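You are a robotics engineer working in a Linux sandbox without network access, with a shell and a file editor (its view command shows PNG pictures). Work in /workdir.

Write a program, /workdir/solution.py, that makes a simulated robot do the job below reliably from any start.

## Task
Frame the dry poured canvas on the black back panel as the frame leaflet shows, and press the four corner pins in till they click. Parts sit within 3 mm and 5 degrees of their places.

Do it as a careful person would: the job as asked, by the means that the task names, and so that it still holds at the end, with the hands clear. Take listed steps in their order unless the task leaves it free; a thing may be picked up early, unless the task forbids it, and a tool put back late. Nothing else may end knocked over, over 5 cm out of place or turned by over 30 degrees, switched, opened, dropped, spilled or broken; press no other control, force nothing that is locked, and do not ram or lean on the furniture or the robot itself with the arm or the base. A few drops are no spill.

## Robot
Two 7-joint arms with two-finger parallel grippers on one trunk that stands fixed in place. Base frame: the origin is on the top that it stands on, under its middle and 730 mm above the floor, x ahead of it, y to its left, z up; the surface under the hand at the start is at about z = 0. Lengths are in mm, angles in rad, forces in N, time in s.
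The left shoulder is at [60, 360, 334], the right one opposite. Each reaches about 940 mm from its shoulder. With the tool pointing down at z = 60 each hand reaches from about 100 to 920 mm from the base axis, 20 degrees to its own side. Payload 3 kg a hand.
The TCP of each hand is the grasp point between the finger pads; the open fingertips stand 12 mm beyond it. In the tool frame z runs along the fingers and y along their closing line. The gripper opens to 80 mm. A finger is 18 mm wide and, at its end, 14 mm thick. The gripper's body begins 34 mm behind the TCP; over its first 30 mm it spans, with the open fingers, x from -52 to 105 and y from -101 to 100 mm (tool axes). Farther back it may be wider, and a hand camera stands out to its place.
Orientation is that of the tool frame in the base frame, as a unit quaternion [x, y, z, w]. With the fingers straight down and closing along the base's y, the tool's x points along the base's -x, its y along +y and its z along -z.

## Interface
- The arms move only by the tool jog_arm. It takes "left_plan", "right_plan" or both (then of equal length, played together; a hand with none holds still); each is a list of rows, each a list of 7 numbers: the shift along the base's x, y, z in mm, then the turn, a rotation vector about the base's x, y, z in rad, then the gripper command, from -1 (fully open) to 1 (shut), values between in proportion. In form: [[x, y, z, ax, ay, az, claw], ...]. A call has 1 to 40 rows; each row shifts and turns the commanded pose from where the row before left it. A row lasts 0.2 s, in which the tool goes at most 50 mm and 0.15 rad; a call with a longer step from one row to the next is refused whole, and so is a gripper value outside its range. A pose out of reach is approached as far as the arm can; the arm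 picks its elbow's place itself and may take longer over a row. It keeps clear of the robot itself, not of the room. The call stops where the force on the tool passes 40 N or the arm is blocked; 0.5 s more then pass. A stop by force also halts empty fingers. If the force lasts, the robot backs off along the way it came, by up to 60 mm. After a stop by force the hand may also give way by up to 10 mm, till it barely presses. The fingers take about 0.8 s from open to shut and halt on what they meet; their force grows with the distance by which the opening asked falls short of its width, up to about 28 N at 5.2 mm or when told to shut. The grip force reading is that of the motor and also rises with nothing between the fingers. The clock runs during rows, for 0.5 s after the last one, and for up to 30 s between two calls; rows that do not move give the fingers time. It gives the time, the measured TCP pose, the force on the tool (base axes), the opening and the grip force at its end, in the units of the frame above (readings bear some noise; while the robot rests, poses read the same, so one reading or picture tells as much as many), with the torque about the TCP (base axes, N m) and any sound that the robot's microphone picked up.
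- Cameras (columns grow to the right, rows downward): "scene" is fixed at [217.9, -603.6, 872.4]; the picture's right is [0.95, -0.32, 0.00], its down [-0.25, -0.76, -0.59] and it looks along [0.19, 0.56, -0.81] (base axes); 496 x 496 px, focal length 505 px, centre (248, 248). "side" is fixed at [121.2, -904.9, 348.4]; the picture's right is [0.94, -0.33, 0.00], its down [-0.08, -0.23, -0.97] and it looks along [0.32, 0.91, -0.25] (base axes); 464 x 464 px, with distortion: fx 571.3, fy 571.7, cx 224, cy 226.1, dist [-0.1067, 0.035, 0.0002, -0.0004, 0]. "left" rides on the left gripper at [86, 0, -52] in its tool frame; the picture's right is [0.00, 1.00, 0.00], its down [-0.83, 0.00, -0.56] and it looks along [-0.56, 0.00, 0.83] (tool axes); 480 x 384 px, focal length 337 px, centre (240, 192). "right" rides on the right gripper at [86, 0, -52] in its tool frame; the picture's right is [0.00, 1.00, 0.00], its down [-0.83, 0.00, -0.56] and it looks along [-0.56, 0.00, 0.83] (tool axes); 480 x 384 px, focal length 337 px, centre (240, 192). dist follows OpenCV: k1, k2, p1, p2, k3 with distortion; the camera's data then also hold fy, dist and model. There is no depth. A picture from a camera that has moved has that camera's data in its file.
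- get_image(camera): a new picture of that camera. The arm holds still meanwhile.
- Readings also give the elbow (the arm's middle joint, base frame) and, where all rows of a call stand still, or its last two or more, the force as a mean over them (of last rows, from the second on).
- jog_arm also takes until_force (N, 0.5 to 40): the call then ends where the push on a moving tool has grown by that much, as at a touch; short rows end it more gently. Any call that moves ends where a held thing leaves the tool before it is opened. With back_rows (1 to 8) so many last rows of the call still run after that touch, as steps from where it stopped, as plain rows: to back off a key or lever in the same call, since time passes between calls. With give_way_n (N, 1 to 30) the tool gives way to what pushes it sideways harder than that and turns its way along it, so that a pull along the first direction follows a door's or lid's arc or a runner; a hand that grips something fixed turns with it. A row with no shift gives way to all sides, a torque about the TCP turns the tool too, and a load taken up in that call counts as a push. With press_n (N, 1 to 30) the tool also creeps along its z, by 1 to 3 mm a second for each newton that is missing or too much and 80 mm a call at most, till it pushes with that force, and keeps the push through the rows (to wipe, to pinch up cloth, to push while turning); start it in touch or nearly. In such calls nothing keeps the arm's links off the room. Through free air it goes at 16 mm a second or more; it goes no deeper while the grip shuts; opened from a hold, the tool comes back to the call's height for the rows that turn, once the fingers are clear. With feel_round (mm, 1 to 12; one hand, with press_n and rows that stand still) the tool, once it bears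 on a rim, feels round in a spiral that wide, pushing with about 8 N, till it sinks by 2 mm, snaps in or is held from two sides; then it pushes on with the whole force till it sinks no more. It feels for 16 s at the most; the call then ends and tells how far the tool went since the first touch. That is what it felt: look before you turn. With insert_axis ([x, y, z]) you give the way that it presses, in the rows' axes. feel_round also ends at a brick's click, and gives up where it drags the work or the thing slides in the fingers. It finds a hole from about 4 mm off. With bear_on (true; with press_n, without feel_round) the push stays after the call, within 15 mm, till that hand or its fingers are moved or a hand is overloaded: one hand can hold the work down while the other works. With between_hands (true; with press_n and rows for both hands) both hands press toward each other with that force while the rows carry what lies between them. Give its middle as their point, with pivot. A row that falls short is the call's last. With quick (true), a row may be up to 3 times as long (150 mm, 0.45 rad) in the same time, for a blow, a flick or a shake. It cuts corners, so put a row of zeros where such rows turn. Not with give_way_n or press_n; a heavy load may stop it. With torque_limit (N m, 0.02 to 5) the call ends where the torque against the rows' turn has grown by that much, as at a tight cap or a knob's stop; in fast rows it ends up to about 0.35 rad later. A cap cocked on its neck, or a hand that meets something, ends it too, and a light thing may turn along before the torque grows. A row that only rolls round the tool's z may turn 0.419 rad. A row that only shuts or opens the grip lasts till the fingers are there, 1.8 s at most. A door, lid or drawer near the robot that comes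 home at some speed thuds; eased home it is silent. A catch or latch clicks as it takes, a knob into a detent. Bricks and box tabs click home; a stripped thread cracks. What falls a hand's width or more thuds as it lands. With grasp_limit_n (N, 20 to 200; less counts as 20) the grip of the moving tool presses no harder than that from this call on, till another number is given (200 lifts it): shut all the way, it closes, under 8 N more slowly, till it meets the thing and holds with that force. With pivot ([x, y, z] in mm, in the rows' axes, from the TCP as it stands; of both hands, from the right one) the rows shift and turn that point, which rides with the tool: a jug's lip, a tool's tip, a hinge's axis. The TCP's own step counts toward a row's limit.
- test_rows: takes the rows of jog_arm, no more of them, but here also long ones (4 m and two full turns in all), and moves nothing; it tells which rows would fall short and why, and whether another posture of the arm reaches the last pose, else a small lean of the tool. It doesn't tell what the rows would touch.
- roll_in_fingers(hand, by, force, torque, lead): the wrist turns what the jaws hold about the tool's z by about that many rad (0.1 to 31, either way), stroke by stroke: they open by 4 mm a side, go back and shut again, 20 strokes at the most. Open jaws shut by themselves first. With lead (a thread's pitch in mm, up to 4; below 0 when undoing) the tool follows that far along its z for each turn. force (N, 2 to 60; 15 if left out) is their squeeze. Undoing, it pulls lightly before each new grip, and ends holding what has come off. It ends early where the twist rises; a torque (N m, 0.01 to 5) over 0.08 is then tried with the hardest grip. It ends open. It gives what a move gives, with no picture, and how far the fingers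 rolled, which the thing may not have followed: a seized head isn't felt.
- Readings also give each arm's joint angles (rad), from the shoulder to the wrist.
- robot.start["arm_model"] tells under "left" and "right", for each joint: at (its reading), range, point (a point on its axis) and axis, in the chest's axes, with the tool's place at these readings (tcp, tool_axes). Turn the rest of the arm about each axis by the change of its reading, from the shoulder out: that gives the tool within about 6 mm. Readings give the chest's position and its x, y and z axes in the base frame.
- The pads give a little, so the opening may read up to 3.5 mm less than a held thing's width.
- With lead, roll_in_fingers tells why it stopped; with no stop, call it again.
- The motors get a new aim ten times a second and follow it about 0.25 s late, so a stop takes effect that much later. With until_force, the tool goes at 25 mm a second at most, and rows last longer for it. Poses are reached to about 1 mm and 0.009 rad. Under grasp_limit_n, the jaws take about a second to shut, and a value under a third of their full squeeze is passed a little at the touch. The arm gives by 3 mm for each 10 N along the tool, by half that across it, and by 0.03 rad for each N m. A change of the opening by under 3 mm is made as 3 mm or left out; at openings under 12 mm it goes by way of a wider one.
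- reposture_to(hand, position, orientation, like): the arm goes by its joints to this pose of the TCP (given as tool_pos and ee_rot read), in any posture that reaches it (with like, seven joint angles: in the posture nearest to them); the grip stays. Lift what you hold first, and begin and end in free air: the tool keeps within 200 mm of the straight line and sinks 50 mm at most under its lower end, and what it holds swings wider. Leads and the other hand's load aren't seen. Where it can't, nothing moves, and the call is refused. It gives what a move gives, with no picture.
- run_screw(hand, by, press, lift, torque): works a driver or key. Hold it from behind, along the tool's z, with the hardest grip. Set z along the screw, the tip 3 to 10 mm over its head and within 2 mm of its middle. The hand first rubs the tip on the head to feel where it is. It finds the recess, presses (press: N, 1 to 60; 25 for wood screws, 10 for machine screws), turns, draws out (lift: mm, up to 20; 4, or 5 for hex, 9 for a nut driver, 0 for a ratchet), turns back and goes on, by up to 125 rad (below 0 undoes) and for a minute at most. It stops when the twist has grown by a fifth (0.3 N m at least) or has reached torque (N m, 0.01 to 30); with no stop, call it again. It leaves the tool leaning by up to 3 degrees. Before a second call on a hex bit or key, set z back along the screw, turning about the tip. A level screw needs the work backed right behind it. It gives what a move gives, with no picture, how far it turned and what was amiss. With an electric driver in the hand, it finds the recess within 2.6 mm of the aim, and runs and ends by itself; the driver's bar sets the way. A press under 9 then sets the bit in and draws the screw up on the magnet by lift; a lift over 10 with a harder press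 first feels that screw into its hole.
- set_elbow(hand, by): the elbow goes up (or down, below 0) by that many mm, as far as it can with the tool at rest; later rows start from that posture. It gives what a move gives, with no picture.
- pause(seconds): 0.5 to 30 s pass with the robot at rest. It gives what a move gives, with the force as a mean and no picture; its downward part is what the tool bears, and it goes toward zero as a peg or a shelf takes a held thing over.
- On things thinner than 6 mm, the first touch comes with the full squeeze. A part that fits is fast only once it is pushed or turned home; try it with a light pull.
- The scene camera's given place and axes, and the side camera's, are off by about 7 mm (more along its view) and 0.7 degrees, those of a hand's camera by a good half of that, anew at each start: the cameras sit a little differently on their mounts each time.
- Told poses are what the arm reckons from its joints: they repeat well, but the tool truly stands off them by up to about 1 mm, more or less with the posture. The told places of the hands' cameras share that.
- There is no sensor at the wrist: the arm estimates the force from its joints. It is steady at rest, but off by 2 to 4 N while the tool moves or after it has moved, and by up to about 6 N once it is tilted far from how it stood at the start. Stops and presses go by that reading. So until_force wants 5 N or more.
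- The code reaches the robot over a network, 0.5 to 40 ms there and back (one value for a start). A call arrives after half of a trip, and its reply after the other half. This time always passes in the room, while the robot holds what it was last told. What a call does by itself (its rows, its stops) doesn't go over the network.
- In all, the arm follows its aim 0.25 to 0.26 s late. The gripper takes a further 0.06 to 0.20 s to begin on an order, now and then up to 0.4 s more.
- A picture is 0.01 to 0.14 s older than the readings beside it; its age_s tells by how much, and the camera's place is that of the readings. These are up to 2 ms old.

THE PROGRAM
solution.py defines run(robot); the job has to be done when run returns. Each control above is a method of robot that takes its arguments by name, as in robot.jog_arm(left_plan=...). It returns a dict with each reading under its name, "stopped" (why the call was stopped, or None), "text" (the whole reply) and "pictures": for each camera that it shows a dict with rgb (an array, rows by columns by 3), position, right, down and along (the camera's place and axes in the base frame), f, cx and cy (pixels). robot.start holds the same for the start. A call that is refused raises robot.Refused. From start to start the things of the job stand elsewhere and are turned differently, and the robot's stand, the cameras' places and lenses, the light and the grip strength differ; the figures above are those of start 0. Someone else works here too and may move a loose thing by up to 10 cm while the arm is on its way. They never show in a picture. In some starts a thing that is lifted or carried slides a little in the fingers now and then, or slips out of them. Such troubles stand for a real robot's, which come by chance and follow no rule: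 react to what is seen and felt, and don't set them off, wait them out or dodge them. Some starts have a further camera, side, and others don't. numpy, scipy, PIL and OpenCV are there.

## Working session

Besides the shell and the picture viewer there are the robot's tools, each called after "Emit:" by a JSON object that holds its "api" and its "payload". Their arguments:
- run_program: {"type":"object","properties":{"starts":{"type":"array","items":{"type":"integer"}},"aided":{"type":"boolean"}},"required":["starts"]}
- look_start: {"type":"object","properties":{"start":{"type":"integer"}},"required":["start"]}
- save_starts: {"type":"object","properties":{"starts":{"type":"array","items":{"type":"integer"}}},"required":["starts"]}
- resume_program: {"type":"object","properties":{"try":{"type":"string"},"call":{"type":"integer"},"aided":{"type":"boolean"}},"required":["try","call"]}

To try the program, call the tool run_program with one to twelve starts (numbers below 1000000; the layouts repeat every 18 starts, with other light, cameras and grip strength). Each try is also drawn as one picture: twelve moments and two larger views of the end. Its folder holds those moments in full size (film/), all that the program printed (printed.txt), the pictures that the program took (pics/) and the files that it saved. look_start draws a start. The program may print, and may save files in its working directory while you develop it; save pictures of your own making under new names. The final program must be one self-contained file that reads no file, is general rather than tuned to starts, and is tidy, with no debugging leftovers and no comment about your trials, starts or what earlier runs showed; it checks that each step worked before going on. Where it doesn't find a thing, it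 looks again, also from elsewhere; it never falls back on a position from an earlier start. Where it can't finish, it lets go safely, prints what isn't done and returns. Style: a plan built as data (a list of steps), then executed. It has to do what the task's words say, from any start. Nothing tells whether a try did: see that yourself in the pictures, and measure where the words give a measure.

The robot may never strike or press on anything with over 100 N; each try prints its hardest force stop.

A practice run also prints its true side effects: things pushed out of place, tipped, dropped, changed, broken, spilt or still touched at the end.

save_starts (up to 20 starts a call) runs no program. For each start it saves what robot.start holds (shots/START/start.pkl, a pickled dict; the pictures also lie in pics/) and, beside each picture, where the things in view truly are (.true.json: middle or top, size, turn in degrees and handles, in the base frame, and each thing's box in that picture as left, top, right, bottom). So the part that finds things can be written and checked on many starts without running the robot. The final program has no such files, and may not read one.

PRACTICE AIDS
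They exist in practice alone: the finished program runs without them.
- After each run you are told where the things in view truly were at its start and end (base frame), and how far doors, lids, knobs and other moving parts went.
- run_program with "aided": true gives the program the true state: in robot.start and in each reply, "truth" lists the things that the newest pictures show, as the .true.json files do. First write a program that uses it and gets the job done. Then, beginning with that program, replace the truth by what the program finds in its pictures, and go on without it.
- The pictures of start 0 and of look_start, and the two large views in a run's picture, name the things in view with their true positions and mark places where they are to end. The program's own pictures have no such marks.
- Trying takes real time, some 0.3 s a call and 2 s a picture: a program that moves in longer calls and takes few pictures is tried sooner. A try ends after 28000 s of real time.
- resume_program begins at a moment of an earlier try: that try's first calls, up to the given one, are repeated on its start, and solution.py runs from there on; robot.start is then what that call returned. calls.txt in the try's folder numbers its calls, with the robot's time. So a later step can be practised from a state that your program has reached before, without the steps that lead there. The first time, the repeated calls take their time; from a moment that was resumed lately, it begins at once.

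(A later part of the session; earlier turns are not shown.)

```bash
cd /workdir; cat src/b_vision.py src/d_find.py
```

```text
# ---------------------------------------------------------------------------------------------
# Shapes, pictures, and the fit of a shape's outline to pictures.
# ---------------------------------------------------------------------------------------------

class Shape:
    """A rigid thing: the boxes it fills, its straight edges and its round pieces along z."""

    def __init__(self, name, boxes, colour=None, long_axis=0, rounding=0.3):
        self.name, self.boxes, self.colour = name, boxes, colour
        self.long_axis, self.rounding = long_axis, rounding
        self.edges, self.lathes, self.rings = np.zeros((0, 4, 3)), [], []
        corners = np.array([apply(B, s * half) for B, half in boxes for s in (-1, 1)])
        self.size = np.ptp(corners, axis=0)
        self.core = np.concatenate([apply(B, lattice(np.maximum(half - 3, 0), max(half) / 5))
                                    for B, half in boxes])
        self.skin = skin(boxes, max(8, max(self.size) / 25))

    def add_edge(self, start, way, normal_a, normal_b, spacing):
        length = np.linalg.norm(way)
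        if length > 5:
            shares = np.linspace(1.5, length - 1.5, max(2, int(length / spacing))) / length
            rows = [(start + s * way, way / length, normal_a, normal_b) for s in shares]
            self.edges = np.concatenate([self.edges, rows])

    def add_prism(self, outline, half_width, y=0.0, spacing=4.0):
        """Adds an anticlockwise (x, z) outline that is drawn out along y."""
        corners = np.array([(x, y, z) for x, z in outline], float)
        ways = np.roll(corners, -1, 0) - corners
        normals = unit(ways[:, [2, 1, 0]] * [1, 0, -1])
        side = np.array([0, 1.0, 0])
        for k, corner in enumerate(corners):
            for s in (-side, side):
                self.add_edge(corner + half_width * s, ways[k], normals[k], s, spacing)
            if ways[k] @ normals[k - 1] < 0:
                self.add_edge(corner - half_width * side, 2 * half_width * side, normals[k - 1],
                              normals[k], spacing if half_width > 20 else spacing / 2)
        return self

    def add_blocks(self, boxes, spacing=4.0):
        for B, (a, b, c) in boxes:
            x, y, z = B[:3, 3]
            self.add_prism([(x - a, z - c), (x + a, z - c), (x + a, z + c), (x - a, z + c)], b, y, spacing)
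        return self

    def outline(self, eye):
        """Points on the edges that face the eye, and the edges' directions, in the own frame."""
        at, way, normal_a, normal_b = self.edges.transpose(1, 0, 2)
        sight = unit(eye - at)
        seen = np.maximum((sight * normal_a).sum(1), (sight * normal_b).sum(1)) > 0.03
        pieces = [(at[seen], way[seen])]
        pieces += [piece for lathe in self.lathes for piece in lathe_outline(eye, *lathe)]
        for centre, radius, facing in self.rings:
            if unit(eye - centre)[2] * facing > 0.4:
                out, along = circle(12)
                pieces.append((centre + radius * out, along))
        at, way = (np.concatenate(column) for column in zip(*pieces))
        seen = ~hidden(eye, at, self.boxes, -self.rounding)
        return at[seen], way[seen]


def lattice(half, spacing):
    """Points that fill a box about the origin."""
    lines = [np.linspace(-h, h, math.ceil(2 * h / spacing) + 1) for h in half]
    return np.stack(np.meshgrid(*lines), -1).reshape(-1, len(half))


def skin(boxes, spacing):
    """Points on the faces of the boxes."""
    clouds = []
    for B, half in boxes:
        points = lattice(half, spacing)
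        clouds.append(apply(B, points[(abs(points) > half - 1e-6).any(1)]))
    return np.concatenate(clouds)


def circle(count):
    a = np.arange(count) * 2 * np.pi / count
    return np.c_[np.cos(a), np.sin(a), 0 * a], np.c_[-np.sin(a), np.cos(a), 0 * a]


def lathe_outline(eye, foot, profile, spacing=1.5):
    """The outline of a round piece, given from below as (radius, height) pairs."""
    eye = eye - foot
    away, bearing = math.hypot(eye[0], eye[1]), math.atan2(eye[1], eye[0])
    profile = np.array(profile, float)
    ways = np.diff(profile, axis=0)
    normals = unit(ways[:, ::-1] * [1, -1])
    for (r, z), way, normal in zip(profile, ways, normals):
        length = np.linalg.norm(way)
        if normal[0] > 0.5 and length > 1.5:
            cosine = (normal[0] * r + normal[1] * (z - eye[2])) / (normal[0] * max(away, 1e-6))
            if abs(cosine) < 0.98:
                count = max(2, int(length / spacing))
                radius, height = (np.outer((np.arange(count) + 0.5) / count, way) + (r, z)).T
                for a in (bearing - math.acos(cosine), bearing + math.acos(cosine)):
                    out = np.array([math.cos(a), math.sin(a), 0])
                    yield (foot + np.outer(radius, out) + np.outer(height, UP),
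                           np.tile((way[0] * out + way[1] * UP) / length, (count, 1)))
    for k in range(1, len(ways)):
        r, z = profile[k]
        if ways[k] @ normals[k - 1] < 0:
            out, along = circle(max(12, int(2 * np.pi * r / spacing)))
            sight = unit(eye - r * out - z * UP)
            before, after = ((sight * (n[0] * out + n[1] * UP)).sum(1) for n in normals[k - 1:k + 1])
            rim = before * after < 0
            yield foot + r * out[rim] + z * UP, along[rim]


def tints(rgb):
    """The logarithms of red and of blue over green."""
    return np.log((rgb[..., [0, 2]] + 3) / (rgb[..., 1:2] + 3))


# Each colour is told by its tints, taken against those of the wooden board, and its lightness.

def white(red, blue, light):
    return ramp(np.hypot(red + 0.09, (blue - 0.2) / 2), 0.09, 0.05) * ramp(light, 0.3, 0.5)


def brown(red, blue, light):
    return ramp(red + 0.45 * blue, 0.03, 0.08) * ramp(blue, 0.25, 0.15) * ramp(light, 0.05, 0.12)


def brass(red, blue, light):
    return ramp(red + 0.45 * blue, -0.025, -0.08) * ramp(red, -0.06, -0.01) * ramp(light, 0.05, 0.12)


def painted(red, blue, light):
    return np.maximum(ramp(blue, 0.3, 0.45), ramp(red, -0.18, -0.28)) * ramp(light, 0.1, 0.2)


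def black(red, blue, light):
    return ramp(light, 0.75, 0.55)


class View:
    """A picture with the pose of its camera (x right, y down, z along the view)."""

    def __init__(self, picture, lens, blinds):
        self.rgb = np.asarray(picture["rgb"])[..., :3].astype(np.float32)
        self.smooth = cv2.GaussianBlur(self.rgb, (0, 0), 0.7)
        axes = np.array([picture["right"], picture["down"], picture["along"]], float).T
        self.told = pose(Rotation.from_matrix(axes).as_matrix(), picture["position"])
        self.f, self.centre = picture["f"], np.array([picture["cx"], picture["cy"]]) - 0.5
        self.size = np.array(self.rgb.shape[1::-1])
        self.lens, self.blinds, self.layers = lens, list(blinds), {}

    @property
    def camera(self):
        return self.told @ self.lens.error

    @property
    def eye(self):
        return self.camera[:3, 3]

    def mask(self, colour):
        """How surely each pixel has that colour."""
        if colour not in self.layers:
            red, blue = np.moveaxis(tints(self.smooth) - self.lens.board_tints, -1, 0)
            grey = self.smooth.mean(2)
            self.layers[colour] = colour(red, blue, grey / np.percentile(grey, 70)).astype(np.float32)
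        return self.layers[colour]

    def slopes(self, colour):
        """The picture's gradients. Brass shines, so its edges are taken from its yellowness."""
        key = "yellowness" if colour is brass else "rgb"
        if key not in self.layers:
            image = self.smooth
            if colour is brass:
                yellowness = np.clip(1 - (image[..., 2] + 4) / (image[..., 0] + 4), 0, 0.8)
                image = np.dstack([200 * yellowness, 0.3 * image.mean(2), 20 * self.mask(brass)])
            self.layers[key] = [cv2.Scharr(image, -1, dx, 1 - dx, scale=1 / 32) for dx in (1, 0)]
        return self.layers[key]

    def project(self, points):
        local = apply(inverse(self.camera), points)
        return self.f * local[..., :2] / np.maximum(local[..., 2:], 1) + self.centre

    def shows(self, points, boxes=()):
        pixels = self.project(points)
        seen = ((pixels >= 3) & (pixels <= self.size - 4)).all(1)
        seen[seen] = ~hidden(self.eye, points[seen], self.blinds + list(boxes))
        return seen

    def drawn(self, shape, T, boxes=()):
        """The visible outline of a shape at pose T: points, their pixels and normals in the
        picture, and which of them lie on lengthwise edges."""
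        at, way = shape.outline(apply(inverse(T), self.eye))
        at = apply(T, at)
        seen = self.shows(at, boxes)
        at, way = at[seen], way[seen]
        pixels = self.project(at)
        normals = unit(self.project(at + 0.1 * way @ T[:3, :3].T) - pixels)[:, ::-1] * [1, -1]
        return at, pixels, normals, abs(way[:, shape.long_axis]) > 0.99

    def nearest_edges(self, pixels, normals, reach, colour):
        """How far along each normal the best edge lies, in pixels, and how strong it is."""
        steps = np.arange(-math.ceil(2 * reach) - 1, math.ceil(2 * reach) + 2) / 2
        alongs = normals[:, ::-1] * [1, -1]
        grid = (pixels[:, None, None] + steps[:, None, None] * normals[:, None, None]
                + np.array([-1.2, 0, 1.2])[:, None] * alongs[:, None, None]).reshape(len(pixels), -1, 2)
        gx, gy = (sampled(g, grid).reshape(len(pixels), -1, 3, 3).mean(2) for g in self.slopes(colour))
        nx, ny = normals.T[:, :, None, None]
        strength = np.linalg.norm(gx * nx + gy * ny, axis=2)
        skew = np.linalg.norm(gy * nx - gx * ny, axis=2)[:, 1:-1]
        low, mid, high = strength[:, :-2], strength[:, 1:-1], strength[:, 2:]
        clean = np.where((mid >= low) & (mid > high), np.maximum(mid - skew, 0), 0)
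        best = (np.sqrt(clean) * np.exp(-0.5 * (steps[1:-1] / reach) ** 2)).argmax(1)
        low, mid, high, clean = (a[np.arange(len(pixels)), best] for a in (low, mid, high, clean))
        fine = (low - high) / np.minimum(low - 2 * mid + high, -1e-6) / 4
        return steps[1:-1][best] + np.clip(fine, -0.25, 0.25), clean

    def edge_equations(self, shape, T, reach, boxes=(), drift=(0, 0)):
        """Outline points, their pixels per mm of shift, their misfits with weights, their normals
        and which of them lie on lengthwise edges, with the outline moved by drift pixels."""
        at, pixels, normals, lengthwise = self.drawn(shape, T, boxes)
        if not len(at):
            return at, at, np.zeros(0), np.zeros(0), normals, lengthwise
        misfit, strength = self.nearest_edges(pixels + drift, normals, reach, shape.colour)
        local = apply(inverse(self.camera), at)
        depth = local[:, 2:]
        slope = np.c_[normals, -(normals * local[:, :2]).sum(1, keepdims=True) / depth] * self.f / depth
        weight = ramp(strength, 1, 7) / (1 + (misfit / (0.3 * reach)) ** 2)
        return at, slope @ self.camera[:3, :3].T, misfit, weight, normals, lengthwise


def sampled(image, pixels):
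    """An image's values at a grid of pixels."""
    return cv2.remap(image, pixels.astype(np.float32), None, cv2.INTER_LINEAR,
                     borderMode=cv2.BORDER_REPLICATE)


def motion_rows(at, slope, T):
    """Pixels per unit of a twist in the frame T."""
    local = slope @ T[:3, :3]
    return np.c_[local, np.cross(apply(inverse(T), at), local)]


def stiffness(spread):
    return 1 / (np.array(spread, float) * [1, 1, 1, *[np.pi / 180] * 3] + 1e-6) ** 2


def colour_share(shape, T, views, boxes=()):
    """How much of a shape at pose T has its colour in the views, and how much of it they show."""
    core, values = apply(T, shape.core), []
    shown = np.zeros(len(core), bool)
    for view in views:
        seen = view.shows(core, boxes)
        shown |= seen
        if seen.any():
            values += list(sampled(view.mask(shape.colour), view.project(core[seen])[None])[0])
    return (float(np.mean(values)) if values else 0.0), float(shown.mean())


def footing(shape, T, floor):
    """How far a shape hovers over the floor (below 0: sinks into it), and the point that tells."""
    points = apply(T, shape.skin)
    over_low, over_high = (points[:, 2] - floor.under(points, margin) for margin in (-2, 2))
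    k = over_low.argmin() if over_low.min() < 0 else over_high.argmin()
    return min(over_low.min(), max(over_high.min(), 0)), points[k]


def fit(shape, T, views, spread, boxes=(), reaches=(6, 4, 3, 2, 1.5), floor=None, anchor=None):
    """Moves a shape onto the edges in the views, and onto the floor if one is given; an anchor is a
    point of it that keeps its distance from the eye. Spread is the doubt about T along its own
    axes, in mm and degrees; the views may disagree by a pixel or two. Gives a score from 0 to 1
    for how well the views bear it out, and the pose."""
    first, drifts = T, np.zeros((len(views), 2))
    prior = np.r_[stiffness(spread), np.full(drifts.size, 5.0 if len(views) > 1 else 1e6)]
    for reach in reaches:
        found = [view.edge_equations(shape, T, reach, boxes, drift) for view, drift in zip(views, drifts)]
        at, slope, misfit, weight, normals, lengthwise = zip(*found)
        at, slope, misfit, weight, lengthwise = map(np.concatenate, (at, slope, misfit, weight, lengthwise))
        if len(at) < 12:
            return 0.0, T
        rows = np.c_[motion_rows(at, slope, T), block_diag(*normals)]
        normal = rows.T * weight @ rows + np.diag(prior)
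        pull = rows.T @ (weight * misfit) - prior * np.r_[untwist(inverse(first) @ T), drifts.ravel()]
        ties = [(*footing(shape, T, floor), UP, 6)] if floor else []
        if anchor is not None:
            point, sight = apply(T, anchor), unit(apply(first, anchor) - views[0].eye)
            ties.append((sight @ (point - apply(first, anchor)), point, sight, 150))
        for gap, point, way, strength in ties:
            (row,) = motion_rows(point[None], way[None], T)
            normal[:6, :6] += strength * np.outer(row, row)
            pull[:6] -= strength * row * gap
        step = np.linalg.solve(normal, pull)
        T, drifts = T @ twist(step[:6]), drifts + step[6:].reshape(-1, 2)
    on_edge = (abs(misfit) < 1) & (weight > 0.08)
    score = math.sqrt(math.prod((on_edge[k].sum() + 1) / (k.sum() + 4) for k in (lengthwise, ~lengthwise)))
    if shape.colour:
        score *= ramp(colour_share(shape, T, views, boxes)[0], 0.1, 0.4 if shape.colour is painted else 0.75)
    if floor:
        score *= ramp(abs(footing(shape, T, floor)[0]), 10, 1.5)
    return float(score), T


def best_fit(guesses, views, spread, boxes=(), reaches=(8, 5, 3), floor=None):
    """Tries (shape, pose) guesses and refines the likeliest. Gives (score, pose, shape)."""
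    tried = sorted(((*fit(shape, T, views, spread, boxes, reaches, floor), shape) for shape, T in guesses),
                   key=lambda t: -t[0])
    return max(((*fit(shape, T, views, spread, boxes, floor=floor), shape) for _, T, shape in tried[:3]),
               key=lambda t: t[0])


def rectangles(views, colour, size, z, cell, count, boxes=()):
    """Looks for level rectangles of one colour at about height z. Gives their poses, best first."""
    eyes = np.array([view.eye for view in views])
    axes = np.array([view.camera[:3, 2] for view in views])
    aims = eyes[:, :2] + axes[:, :2] * (z - eyes[:, 2:]) / np.minimum(axes[:, 2:], -0.5)
    middle = (aims.min(0) + aims.max(0)) / 2
    half = int((np.linalg.norm(aims - middle, axis=1) + 0.85 * (eyes[:, 2] - z)).max() / cell)
    flat = lattice((half, half), 1).reshape(2 * half + 1, -1, 2) * cell + middle
    ground = np.dstack([flat, np.full(flat.shape[:2], z)])
    sums = np.zeros((*flat.shape[:2], 4), np.float32)
    for view in views:
        pixels = view.project(ground)
        coarse = view.shows(ground[::3, ::3].reshape(-1, 3), boxes).reshape(len(ground[::3]), -1)
        seen = np.kron(coarse, np.ones((3, 3), bool))[:len(flat), :len(flat)]
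        image = sampled(view.smooth, pixels)
        gx, gy = (cv2.Scharr(image, -1, dx, 1 - dx, scale=1 / 32) for dx in (1, 0))
        energy = (gx * gx + gy * gy).sum(2) + 30
        sums += seen[..., None] * np.dstack([(gy * gy - gx * gx).sum(2) / energy, -2 * (gx * gy).sum(2) / energy,
                                             sampled(view.mask(colour), pixels), np.ones_like(energy)])
    features = sums[..., :3] / np.maximum(sums[..., 3:], 1)
    length, width = (int(s / cell / 2) for s in size)
    best = np.zeros((*flat.shape[:2], 2), np.float32)
    for yaw in np.arange(0, 90 if length == width else 180, 500 / size[0]):
        spin = cv2.getRotationMatrix2D((half, half), yaw, 1)
        cosine, sine, filled = cv2.split(cv2.warpAffine(features, spin, features.shape[:2]))
        along = cosine * math.cos(math.radians(2 * yaw)) + sine * math.sin(math.radians(2 * yaw))
        sides = cv2.blur(cv2.dilate(np.maximum(along, 0), np.ones((3, 1))), (2 * length + 1, 1))
        ends = cv2.blur(cv2.dilate(np.maximum(-along, 0), np.ones((1, 5))), (1, 2 * width + 1))
        score = (np.sqrt(np.maximum(np.roll(sides, width, 0) * np.roll(sides, -width, 0), 0))
                 * (0.6 + np.roll(ends, length, 1) + np.roll(ends, -length, 1))
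                 * cv2.blur(filled, (2 * length + 1, 2 * width - 1)) ** 2)
        score = cv2.warpAffine(score, spin, score.shape, flags=cv2.WARP_INVERSE_MAP)
        better = score > best[..., 0]
        best[better, 0], best[better, 1] = score[better], yaw
    found = []
    while len(found) < count and best[..., 0].max() > 0.03:
        peak = np.unravel_index(best[..., 0].argmax(), flat.shape[:2])
        found.append(shift(*ground[peak]) @ turn("z", best[peak][1]))
        near = (abs(apply(inverse(found[-1]), ground)[..., :2]) < np.multiply(size, 0.3) + (0, 4)).all(2)
        best[near] = 0
    return found


# ---------------------------------------------------------------------------------------------
# Finding things in pictures.
# ---------------------------------------------------------------------------------------------

class Lens:
    """How a hand's camera sits off its told pose, and the tints it gives the wooden board."""

    def __init__(self):
        self.error, self.board_tints = np.eye(4), np.zeros(2)


class Part:
    def __init__(self, shape, T):
        self.shape, self.T, self.seated = shape, T, False

    @property
    def place(self):
        return self.T[:3, 3]

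    @property
    def boxes(self):
        return placed(self.T, self.shape.boxes)


LEVEL = (20, 20, 0, 0, 0, 5)
FREE = (8, 8, 8, 12, 12, 12)
SEARCHED = np.array([(-310, 270), (-480, 480)])


def within(point, ranges):
    return ((ranges[:, 0] < point) & (point < ranges[:, 1])).all()


def find_panel(view):
    """The bench's frame, roughly, or None if the picture does not show the back panel."""
    guesses = [(PANEL, shift(*T[:2, 3]) @ turn("z", (heading(T[:3, 0]) + 45) % 90 - 45))
               for T in rectangles([view], black, (200, 200), PANEL_TOP, 3, 3)]
    if guesses:
        score, T, _ = best_fit(guesses, [view], (20, 20, 5, 1, 1, 5))
        if score > 0.45:
            return shift(*T[:2, 3]) @ turn("z", heading(T[:3, 0]))
    return None


def calibrate(views, bench):
    """Finds the panel's pose and the cameras' mounting errors together, from views of the panel.
    Gives the bench's frame and how well the worst view bears it out."""
    lenses = list(dict.fromkeys(view.lens for view in views))
    spreads = [(40, 40, 40, 6, 6, 6)] * len(lenses) + [(1e3, 1e3, 0, 0, 0, 100)]
    prior = np.diag(np.concatenate([stiffness(spread) for spread in spreads]))
    for reach in (30, 24, 18, 14, 10, 7, 5, 4, 3, 2, 2, 1.5):
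        normal, pull = prior * (reach / 2) ** 2, np.zeros(len(prior))
        for view in views:
            at, slope, misfit, weight, *_ = view.edge_equations(
                SLAB if reach > 6 else PANEL, bench, reach, placed(bench, STOPS))
            rows, k = np.zeros((len(at), len(prior))), 6 * lenses.index(view.lens)
            rows[:, k:k + 6], rows[:, -6:] = -motion_rows(at, slope, view.camera), motion_rows(at, slope, bench)
            normal += rows.T * weight @ rows
            pull += rows.T @ (weight * misfit)
        steps = np.linalg.solve(normal, pull).reshape(-1, 6)
        for lens, step in zip(lenses, steps):
            lens.error = lens.error @ twist(step)
        bench = bench @ twist(steps[-1])
    wood = apply(bench, [(x, y, BOARD_TOP) for x in (-135, -120, 120, 135) for y in range(-100, 101, 10)])
    for lens in lenses:
        colours = [sampled(view.smooth, view.project(wood)[None])[0][view.shows(wood)]
                   for view in views if view.lens is lens]
        lens.board_tints = np.median(tints(np.concatenate(colours)), 0)
    return bench, min(fit(PANEL, bench, [view], (1, 1, 0, 0, 0, 0.3), placed(bench, STOPS), (2, 1.5))[0]
                      for view in views)


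def find_leaflet(views, bench):
    """The leaflet's pose beyond the board, or None."""
    guesses = sorted((bench @ shift(x, y) for x in range(145, 260, 6) for y in range(-160, 161, 7)),
                     key=lambda T: -math.prod(colour_share(LEAFLET, T, views)))
    score, T, _ = best_fit([(LEAFLET, T) for T in guesses[:8]], views, LEVEL)
    return T if score > 0.4 else None


def moved_to_height(T, eye, z):
    """The pose at height z that looks like T from the eye."""
    return pose(T[:3, :3], eye + (T[:3, 3] - eye) * (z - eye[2]) / (T[2, 3] - eye[2]))


def lying_bars(shapes, top, eye, floor):
    """The ways in which bars may lie if their upper face looks like the rectangle at top."""
    length = shapes[0].size[0]
    outline = apply(top, np.c_[lattice((length / 2, 10), 10), np.zeros(3 * (math.ceil(length / 10) + 1))])
    low, high = np.percentile(floor.under(outline), [15, 85])
    stances = [(high, np.eye(4))]
    if high - low > 4:
        stances += [(low, np.eye(4))] + [((low + high) / 2 + 2, turn("x", 13 * s)) for s in BOTH]
    for shape, (foot, lean) in itertools.product(shapes, stances):
        for roll in (0, 90, -90):
            if roll == 0 or (lean[2, 2] == 1 and shape is not UPPER_RAIL):
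                height = shape.size[2] if roll == 0 else shape.size[1]
                T = moved_to_height(top, eye, foot + height) @ lean @ shift(z=-height / 2) @ turn("x", roll)
                yield from ((shape, T @ shift(x)) for x in ((0,) if shape is not LOWER_RAIL else (-18, 0, 18)))


def lying_pins(top, eye, floor):
    """The ways in which a pin may lie if it looks like the rectangle at top."""
    floors = floor.under(apply(top, [(-20, 0, 0), (0, 0, 0), (20, 0, 0)]))
    low, high = floors.min(), min(floors.max(), floors.min() + 12)
    stances = [(low + 5, 83)]
    if high - low > 4:
        stances += [(high + 5, 83), (high, 65), (high + 1, 103), (high + 5, 117)]
    for (z, tilt), yaw in itertools.product(stances, (0, 180)):
        yield PIN, moved_to_height(top, eye, z) @ turn("z", yaw) @ turn("y", tilt)


def overlap(a, b):
    """How much of the one part's core lies within the other part."""
    return inside(apply(a.T, a.shape.core), b.boxes, 2).mean()


def settled(guesses, views, boxes, floor):
    """The best fit of the guesses, also tried farther along its length, as (score, part)."""
    _, T, shape = best_fit(guesses, views, FREE, boxes, floor=floor)
    along = 0.5 * np.eye(3)[shape.long_axis] * math.sqrt(shape.size[shape.long_axis])
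    guesses = [(shape, T @ shift(*k * along)) for k in range(-3, 4)]
    if shape is PIN:
        guesses += [(PIN, T @ turn("y", 180))]
    score, T, _ = best_fit(guesses, views, FREE, boxes, (5, 3), floor)
    return score, Part(shape, upright(shape, T))


def upright(shape, T):
    """The same pose of a pin, spun so that its y axis is level and its x axis points down."""
    if shape is not PIN or abs(T[2, 2]) > 0.999:
        return T
    across = unit(np.cross(UP, T[:3, 2]))
    return pose(np.c_[np.cross(across, T[:3, 2]), across, T[:3, 2]], T[:3, 3])


def sighted(shapes, count, views, bench, boxes, floor, known, level):
    """Up to count things in the views that look like these like-coloured shapes, lie about so far
    above the board and are not among the known parts, as (score, part) pairs, best first."""
    shape = shapes[0]
    if shape is PIN:
        ranked = [[(top, view) for top in rectangles([view], brass, (46, 6), 15 + level, 1, count + 3, boxes)] for view in views]
        tops = [top for rank in itertools.zip_longest(*ranked) for top in rank if top]
    else:
        z = 58 if shape is CANVAS else 7 + shape.size[2] + level
        tops = [(top, min(views, key=lambda view: np.linalg.norm(view.eye - top[:3, 3])))
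                for top in rectangles(views, shape.colour, shape.size[:2], z, 2, 2 * count + 6, boxes)]
    found = []
    if shape is PIN:
        standing = [fit(PIN, bench @ socket, views, (1, 1, 1, 1, 1, 0), boxes) for socket in HOLDER_SOCKETS]
        found = distinct([(score, Part(PIN, T)) for score, T in standing], known)
    for top, view in tops:
        sure = [part for score, part in found if score > 0.68]
        if len(sure) >= count:
            break
        if (not within(apply(inverse(bench), top[:3, 3])[:2], SEARCHED)
                or hidden(view.eye, top[None, :3, 3], [b for part in [*sure, *known] for b in part.boxes], 3)[0]):
            continue
        if shape is PIN:
            guesses = lying_pins(top, view.eye, floor)
        elif shape is CANVAS:
            guesses = [(CANVAS, moved_to_height(top, view.eye, z) @ shift(z=-8.5)) for z in (59, 47, 32)]
        else:
            guesses = lying_bars(shapes, top, view.eye, floor)
        spine = apply(top, np.outer(np.linspace(-0.4, 0.4, 7), (shape.size[shape.long_axis], 0, 0)))
        near = sorted(views, key=lambda v: np.linalg.norm(v.eye - top[:3, 3]))
        near = [v for v in near if v.shows(spine).sum() > 2][:3]
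        if near:
            found = distinct([*found, settled(list(guesses), near, boxes, floor)], known)
    return found[:count]


def distinct(found, known):
    """The best of those (score, part) pairs that claim the same place."""
    kept = []
    for score, part in sorted(found, key=lambda f: -f[0]):
        if score > 0.3 and not any(overlap(part, other) > 0.25 for other in [*known, *(p for _, p in kept)]):
            kept.append((score, part))
    return kept
```

```bash
cd /workdir; cat src/e_arm.py src/f_room.py src/g_shop.py
```

```text
# ---------------------------------------------------------------------------------------------
# The arms.
# ---------------------------------------------------------------------------------------------

class Trouble(Exception):
    """Something did not go as planned."""


class Chain:
    """An arm's joints: where a posture puts them, and which upright posture gives a tool pose."""

    def __init__(self, model, chest):
        self.points, self.axes = np.array(model["point"]) + chest, unit(np.array(model["axis"]))
        self.at, self.sense = np.array(model["at"]), model["axis"][0][2]
        self.low, self.high = np.array(model["range"]).T + [[0.09], [-0.09]]
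        self.tool = pose(np.array(model["tool_axes"]).T, np.add(model["tcp"], chest))
        self.shoulder = self.points[0]

    def forward(self, angles):
        """The tool's poses, the joints' points and their axes for many postures."""
        R, place = np.tile(np.eye(3), (len(angles), 1, 1)), np.zeros((len(angles), 3))
        points, axes = [], []
        for point, axis, angle in zip(self.points, self.axes, (angles - self.at).T[..., None, None]):
            points.append(R @ point + place)
            axes.append(R @ axis)
            K = np.cross(np.eye(3), axis)
            R = R @ (np.eye(3) + np.sin(angle) * K + (1 - np.cos(angle)) * (K @ K))
            place = points[-1] - R @ point
        return poses_of(R, place) @ self.tool, np.stack(points, 1), np.stack(axes, 1)

    def upright_guesses(self, poses):
        away = poses[:, :3, 3] - 200 * poses[:, :3, 2] - self.shoulder
        angles = np.tile([0, 0.3, 0, 2.2, 0, 0.7, 0], (len(poses), 1))
        angles[:, 0] = self.sense * np.arctan2(away[:, 1], away[:, 0])
        middle = (self.low[6] + self.high[6]) / 2
        roll = angles[:, 0] - self.sense * tool_yaws(poses)
        angles[:, 6] = middle + np.radians(wrapped(np.degrees(roll - middle)))
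        return angles

    def solve(self, poses, like=None):
        """Postures for many tool poses, with the elbow up or like a given one, and which of them
        reach their pose."""
        angles = self.upright_guesses(poses) if like is None else np.tile(like, (len(poses), 1))
        first, keep = angles.copy(), np.array([0, 0, 25.0, 0, 0, 0, 0])
        for _ in range(24):
            tools, points, axes = self.forward(angles)
            spin = Rotation.from_matrix(poses[:, :3, :3] @ tools[:, :3, :3].transpose(0, 2, 1)).as_rotvec()
            error = np.c_[poses[:, :3, 3] - tools[:, :3, 3], 200 * spin]
            slopes = np.concatenate([np.cross(axes, tools[:, None, :3, 3] - points), 200 * axes], 2)
            excess = angles - np.clip(angles, self.low, self.high)
            bound = 1e6 * (excess != 0)
            normal = slopes @ slopes.transpose(0, 2, 1) + (bound + keep + 30)[:, None] * np.eye(7)
            pull = slopes @ error[..., None] - (bound * excess + keep * (angles - first))[..., None]
            step = np.linalg.solve(normal, pull)[..., 0]
            angles += step / np.maximum(abs(step).max(1, keepdims=True) / 0.35, 1)
        plain = abs(angles - first)[:, [2, 4]] < np.c_[np.full(len(poses), 0.4), 0.7 + 2 * angles[:, 5].clip(0, 0.7)]
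        return angles, plain.all(1) & (abs(error).max(1) < 0.7) & (abs(excess).max(1) < 0.01)


def poses_of(rotations, places):
    T = np.tile(np.eye(4), (len(rotations), 1, 1))
    T[:, :3, :3], T[:, :3, 3] = rotations, places
    return T


def tool_yaws(poses):
    """How far tool poses are turned about the vertical once their lean is taken out (rad)."""
    along = poses[:, :3, 2]
    lean = unit(np.cross(-UP, along)) * np.arccos(np.clip(-along[:, 2:], -1, 1))
    back = -Rotation.from_rotvec(-lean).apply(np.array(poses[:, :3, 0]))
    return np.arctan2(back[:, 1], back[:, 0])


def tool_pose(place, yaw=0.0, pitch=0.0):
    """At yaw 0 the camera is on the robot's side of the fingers; pitch leans the hand off it."""
    return shift(*place) @ turn("z", yaw) @ turn("y", pitch) @ DOWN


def looking_at(target, distance, yaw, pitch):
    """The tool pose that has the target in the middle of its camera's picture."""
    T = tool_pose(target, yaw, pitch)
    return T @ shift(*-CAMERA_PLACE - distance * turn("y", -CAMERA_LEAN)[:3, 2])


class Arm:
    """One arm with its gripper and camera. Aim is the pose it was last told to hold, goal the one it
    last travelled to, and shunned are the goals at which something went wrong."""

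    def __init__(self, robot, readings, name, side):
        self.robot, self.readings, self.name, self.side = robot, readings, name, side
        self.chain = Chain(readings["arm_model"][name], np.array(readings["chest position"]))
        self.rest = tool_pose((480, 400 * side, 600))
        self.lens, self.aim, self.gap = Lens(), self.T, FULL_OPENING
        self.load, self.hold = None, None
        self.goal, self.shunned = self.aim, []

    def reading(self, key):
        return np.array(self.readings[f"{self.name}_{key}"], float)

    @property
    def T(self):
        return pose(Rotation.from_quat(self.reading("ee_rot")).as_matrix(), self.reading("tool_pos"))

    @property
    def opening(self):
        return float(self.reading("gripper_width"))

    def look(self):
        picture = self.robot.get_image(camera=self.name)["pictures"][self.name]
        return View(picture, self.lens, finger_blinds(self.T, self.opening))

    def move(self, *poses, speed=35, **options):
        return drive({self: poses}, speed, **options)

    def touch(self, goal, force, speed=2):
        """Moves towards the goal till something pushes back. Tells whether something did."""
        return self.move(goal, speed=speed, until_force=force)

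    def set_gap(self, gap):
        self.gap = gap
        self.move(*[self.aim] * 3)

    def reaches(self, goal):
        """Whether the robot says that it has a posture for this pose."""
        text = self.robot.test_rows(**{f"{self.name}_plan": rows_through({self: [goal]}, 150, 0.6)[self]})["text"]
        return "fall short" not in text or "another posture" in text

    def swing(self, T, angles):
        """Goes by its joints to a pose, in the posture nearest to these angles."""
        try:
            reply = self.robot.reposture_to(hand=self.name, position=T[:3, 3].tolist(), like=angles.tolist(),
                                            orientation=Rotation.from_matrix(T[:3, :3]).as_quat().tolist())
        except self.robot.Refused as refusal:
            raise Trouble(f"the {self.name} arm refused a move ({refusal})") from None
        self.readings.update(reply)
        self.aim = self.T
        if reply["stopped"]:
            raise Trouble(f"the {self.name} arm stopped short ({reply['stopped']})")


MOST_ROWS = 40


def rows_through(paths, speed, spin=0.13):
    """Rows that take each arm through its poses, in step, at so many mm and rad a row."""
    rows, last = {arm: [] for arm in paths}, [arm.aim for arm in paths]
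    for poses in zip(*paths.values()):
        steps = np.array([step_between(A, B) for A, B in zip(last, poses)])
        count = int((np.linalg.norm(steps.reshape(-1, 2, 3), axis=2) / (speed, spin)).max()) + 1
        for arm, step in zip(paths, steps):
            rows[arm] += [[*(step / count).tolist(), 1 - 2 * arm.gap / FULL_OPENING]] * count
        last = poses
    return rows


def drive(paths, speed, **options):
    """Takes one arm or both through their poses. Tells whether a touch that was asked for ended
    the move; any other stop, or falling short, is trouble."""
    rows, first = rows_through(paths, speed, min(0.13, 0.01 * speed)), next(iter(paths))
    for k in range(0, len(rows[first]), MOST_ROWS):
        reply = first.robot.jog_arm(**{f"{arm.name}_plan": rows[arm][k:k + MOST_ROWS] for arm in paths}, **options)
        first.readings.update(reply)
        if reply["stopped"]:
            break
    misses = {arm: step_between(poses[-1], arm.T) for arm, poses in paths.items()}
    short = any(np.linalg.norm(miss[:3]) > 8 or np.linalg.norm(miss[3:]) > 0.08 for miss in misses.values())
    for arm, miss in misses.items():
        free = not options and np.linalg.norm(miss[:3]) < 1.5 and arm.gap > 0
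        arm.aim = arm.T if reply["stopped"] or short else stepped(paths[arm][-1], 0.2 * free * miss)
    if reply["stopped"] and "until_force" in options:
        return True
    if reply["stopped"] or short and "press_n" not in options:
        raise Trouble(f"the {first.name} arm stopped short ({reply['stopped'] or 'out of reach'})")
    return False


# ---------------------------------------------------------------------------------------------
# Keeping clear of things.
# ---------------------------------------------------------------------------------------------

class Relief:
    """The height of whatever stands on the table, on a grid of 1 mm."""

    CORNER, CELLS = np.array([-100, -750]), np.array([850, 1550])

    def __init__(self, boxes, under=None):
        self.heights = under.heights.copy() if under else np.zeros(self.CELLS, np.float32)
        self.wider = {0: self.heights}
        for B, half in boxes:
            reach = abs(B[:2, :3]) @ half
            (x0, y0), (x1, y1) = self.cells(B[:2, 3] - reach), self.cells(B[:2, 3] + reach) + 1
            x, y = np.ogrid[x0:x1, y0:y1]
            x, y = x + (self.CORNER[0] - B[0, 3]), y + (self.CORNER[1] - B[1, 3])
            top, bottom = np.inf, -np.inf
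            for (a, b, c), h in zip(B[:3, :3].T, half):
                c = math.copysign(max(abs(c), 1e-6), c)
                middle = -(a * x + b * y) / c
                top, bottom = np.minimum(top, middle + h / abs(c)), np.maximum(bottom, middle - h / abs(c))
            window = self.heights[x0:x1, y0:y1]
            window[:] = np.maximum(window, np.where(top >= bottom, top + B[2, 3], 0))

    def cells(self, points):
        return np.clip(np.rint(points[..., :2] - self.CORNER), 0, self.CELLS - 1).astype(np.intp)

    def widened(self, margin):
        """The heights with everything made wider by the margin (below 0: narrower)."""
        if margin not in self.wider:
            step = min(margin, 4)
            disc = np.hypot(*np.ogrid[-abs(step):abs(step) + 1, -abs(step):abs(step) + 1]) <= abs(step) + 0.3
            spread = cv2.dilate if margin > 0 else cv2.erode
            self.wider[margin] = spread(self.widened(margin - step), disc.astype(np.uint8))
        return self.wider[margin]

    def under(self, points, margin=0):
        return self.widened(margin)[tuple(np.moveaxis(self.cells(points), -1, 0))]

    def headroom(self, clouds, *margins):
        """How far each cloud of points stays above everything, widened by each of the margins."""
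        cells = self.cells(clouds)
        cells = cells[..., 0] * self.CELLS[1] + cells[..., 1]
        return [(clouds[..., 2] - self.widened(margin).ravel()[cells]).min(-1) for margin in margins]


def clouds_at(poses, points):
    return points @ poses[:, :3, :3].transpose(0, 2, 1) + poses[:, None, :3, 3]


HAND_SKIN = skin(HAND_BOXES, 14)
OPEN_HAND_SKIN = np.concatenate([HAND_SKIN, skin(finger_boxes(0, FULL_OPENING), 12)])
UNDERSIDE = np.concatenate([[-UP], circle(8)[0], unit(circle(8)[0] - UP)])


def link_clouds(chain, angles):
    """Points under the wrist and the forearm in many postures."""
    _, points, axes = chain.forward(angles)
    wrist, forearm, across = points[:, 4], points[:, 3] - points[:, 4], axes[:, 5]
    centres = [wrist + 60 * s * across for s in (-1, 0, 1)] + [wrist + k * forearm for k in (0.5, 0.8, 1)]
    centres += [wrist + 0.25 * forearm + 45 * s * across for s in BOTH]
    return (np.stack(centres, 1)[:, :, None] + 58 * UNDERSIDE).reshape(len(angles), -1, 3)


def tightness(relief, clouds, least, comfortable):
    """What it costs to be so near to things, given two (sideways, downward) margins in mm."""
    near, far = relief.headroom(clouds, least[0], comfortable[0])
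    return np.where(near < least[1], np.inf, ramp(near, comfortable[1], least[1]) + ramp(far, least[1], -2))


def reach_cost(arm, poses, relief):
    """What it costs the arm to hold these poses; infinite where it cannot, or its links touch."""
    angles, reached = arm.chain.solve(poses)
    slack = np.minimum(angles - arm.chain.low, arm.chain.high - angles)[:, [3, 5, 6]].min(1)
    links, hand = link_clouds(arm.chain, angles), clouds_at(poses, HAND_SKIN[::3])
    own, other = arm.chain.shoulder[:2], arm.chain.shoulder[:2] * (1, -1)
    off_columns = np.min([np.linalg.norm(cloud[..., :2] - column, axis=2).min(1)
                          for cloud, column in ((hand, own), (hand, other), (links, other))], 0)
    cost = ramp(slack, 0.15, 0) + ramp(off_columns, 125, 105) + tightness(relief, links, (4, 4), (20, 20))
    cost += 2 * ramp(angles[:, 3], 1.2, 0.5) + ramp(-arm.side * poses[:, 1, 3], 0, 500)
    cost += ramp(abs(angles[:, 5]), 0.3, 0.05)
    for T in arm.shunned:
        cost += 1.2 * (abs(poses - T)[:, :3, :3].max((1, 2)) < 0.3) * (abs(poses - T)[:, :2, 3].max(1) < 30)
    return np.where(reached & (off_columns > 105), cost, np.inf)


LIFTS = np.array([(0, 0), (25, 0), (50, 0), (80, 0), (80, 40), (120, 0), (120, 60), (170, 0), (170, 70),
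                  (230, 0), (230, 80), (300, 0), (300, 100)])


def lifted(arm, T):
    """A pose raised by each of the lifts, and moved out from the shoulder by some of them."""
    outward = unit((T[:3, 3] - arm.chain.shoulder) * (1, 1, 0))
    return np.array([shift(*up * UP + out * outward) @ T for up, out in LIFTS])


def route(arm, goal, relief):
    """The way to a goal: the pose to rise to, the (pose, posture) pairs to swing through from
    there with room to spare, the last of them above the goal."""
    points = OPEN_HAND_SKIN
    if arm.load:
        points = np.concatenate([points, apply(arm.hold, arm.load.shape.skin)])
    starts, ends = lifted(arm, arm.aim), lifted(arm, goal)
    firsts, can_start = arm.chain.solve(starts, arm.reading("joint angles"))
    lasts, can_end = arm.chain.solve(ends)
    firsts[0], can_start[0] = arm.reading("joint angles"), True
    for poses, possible in ((starts, can_start), (ends, can_end)):
        room = np.minimum(*relief.headroom(clouds_at(poses, points), 1, 12))
        possible &= room >= min(20, room[possible].max(initial=-np.inf))
    options = []
    for i, k in sorted(itertools.product(np.flatnonzero(can_start), np.flatnonzero(can_end)), key=lambda pair: LIFTS[list(pair)].sum()):
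        postures = np.linspace(firsts[i], lasts[k], 4 + int(abs(lasts[k] - firsts[i]).max() / 0.08))
        tools = arm.chain.forward(postures)[0]
        room = min(relief.headroom(cloud, 12)[0].min() for cloud in (clouds_at(tools, points), link_clouds(arm.chain, postures)))
        options.append((room, starts[i], ends[k], postures, tools))
        if room >= 18:
            break
    if not options or max(option[0] for option in options) < 0:
        raise Trouble(f"the {arm.name} arm has no clear way")
    _, start, end, postures, tools = max(options, key=lambda option: option[0])
    stops = np.linspace(0, len(postures) - 1, 2 + int(abs(postures[-1] - postures[0])[:6].max() / 0.9)).astype(int)
    return start, [(tools[k], postures[k]) for k in stops[1:-1]] + [(end, postures[-1])]


# ---------------------------------------------------------------------------------------------
# The workshop: the arms, what is known of the bench, and looking about.
# ---------------------------------------------------------------------------------------------

class Shop:
    def __init__(self, robot):
        self.robot, self.readings = robot, dict(robot.start)
        self.arms = [Arm(robot, self.readings, name, side) for name, side in (("right", -1), ("left", 1))]
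        self.right, self.left = self.arms
        self.bench, self.scenery, self.parts, self.lost = None, [], [], []
        self.ground = Relief([box((0, 750), (-750, 800), (0, 120)), box((480, 750), (-750, 800), (0, 270))])

    def furnish(self, leaflet_boxes):
        """Builds the relief of all that stays where it is."""
        columns = [b for arm in self.arms for b in placed(shift(*arm.chain.shoulder[:2]), COLUMN)]
        self.scenery = placed(self.bench, FIXTURES + PEG_BOXES) + leaflet_boxes + columns + MAST
        self.ground = Relief(self.scenery + placed(self.bench, LAUNDRY + WALLS))

    def boxes(self, *but):
        """The boxes of the parts that no hand holds, but for some."""
        skipped = [*but, *(arm.load for arm in self.arms)]
        return [b for part in self.parts if part not in skipped for b in part.boxes]

    def relief(self, *but):
        return Relief(self.boxes(*but), self.ground)

    def go(self, arm, goal):
        self.make_way(arm)
        self.travel(arm, goal)

    def make_way(self, arm):
        for other in self.arms:
            if other is not arm and not other.load:
                self.park(other)

    def travel(self, arm, goal):
        arm.goal, speed = goal, 15 if arm.load else 35
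        start, swings = route(arm, goal, self.relief())
        arm.move(start, speed=speed)
        for T, angles in swings:
            arm.swing(T, angles)
        arm.move(goal, speed=speed)

    def within_reach(self, arm, goal):
        """Whether a hand can be taken to a pose, the other one being out of the way."""
        self.make_way(arm)
        return arm.reaches(goal)

    def park(self, arm):
        if np.linalg.norm(step_between(arm.aim, arm.rest)) > 10:
            self.travel(arm, arm.rest)

    def look(self, arm, T):
        self.go(arm, T)
        return arm.look()

    def nearer_arm(self, place):
        return min(self.arms, key=lambda arm: np.linalg.norm(place - arm.chain.shoulder))

    def arm_at_work(self):
        return max(self.arms, key=lambda arm: math.dist(arm.aim[:3, 3], arm.rest[:3, 3]))

    def forget(self, part):
        self.parts.remove(part)
        self.lost.append(part)

    def free_seats(self, shape):
        taken = [part.place for part in self.parts if part.shape is shape and part.seated]
        return [S for S in self.bench @ np.array(SEATS[shape]) if all(math.dist(S[:3, 3], p) > 20 for p in taken)]

    def seats_before(self, shape):
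        """The boxes that the parts will fill which go in before this shape."""
        return [placed(self.bench @ S, earlier.boxes) for earlier in list(SEATS)[:list(SEATS).index(shape)] for S in SEATS[earlier]]

    def missing(self, shapes):
        return sum(len(SEATS[shape]) for shape in shapes) - sum(part.shape in shapes for part in self.parts)

    def sight_parts(self, views, levels=(0,)):
        """Adds whatever the views show of the parts that are missing."""
        for shapes, level in itertools.product(LOOKALIKES, levels):
            if self.missing(shapes):
                boxes = self.scenery + placed(self.bench, LAUNDRY) + self.boxes()
                found = sighted(shapes, self.missing(shapes), views, self.bench, boxes, self.relief(), self.parts, level)
                for score, part in found:
                    if score > SURE and self.missing([part.shape]):
                        self.parts.append(part)


SURE = 0.55
LOOKALIKES = [[CANVAS], [LOWER_RAIL, UPPER_RAIL], [SPACER], [PIN]]
OVERVIEWS = [(330, 20), (330, -160), (330, 180), (440, 0)]
PANEL_VIEWS = [(50, 20), (0, -5), (0, 34), (-100, 10)]


def survey(shop):
    """Finds the panel, the leaflet and the loose parts, and how the hands' cameras are mounted."""
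    for x, y in OVERVIEWS:
        overview = shop.look(shop.right, looking_at((x, y, 0), 440, 0, CAMERA_LEAN))
        shop.bench = find_panel(overview)
        if shop.bench is not None:
            break
    else:
        raise Trouble("the back panel is not in sight")
    shop.furnish(placed(shop.bench, BEYOND_BOARD))
    of_panel, of_leaflet, of_board = [], [], [overview]
    for arm in shop.arms:
        middle = apply(shop.bench, (0, 0, PANEL_TOP))
        of_panel += [shop.look(arm, looking_at(middle, 240, yaw * arm.side, pitch)) for yaw, pitch in PANEL_VIEWS]
        of_leaflet.append(shop.look(arm, tool_pose(apply(shop.bench, (40, 70 * arm.side, 320)))))
        of_board += [shop.look(arm, looking_at(apply(shop.bench, (0, y * arm.side, 0)), 345, -90 * arm.side, 34))
                     for y in (100, 230, 355)]
    bench, agreement = calibrate(of_panel, shop.bench)
    if agreement < 0.4:
        raise Trouble("the pictures of the back panel do not agree")
    shop.bench = fit(BOARD, bench, of_board, (0, 0, 0, 0, 0, 1), placed(bench, PANEL.boxes))[1]
    leaflet = find_leaflet(of_leaflet, shop.bench)
    shop.furnish(placed(shop.bench, BEYOND_BOARD) if leaflet is None else placed(leaflet, LEAFLET.boxes))
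    shop.sight_parts(of_board + of_leaflet)
```

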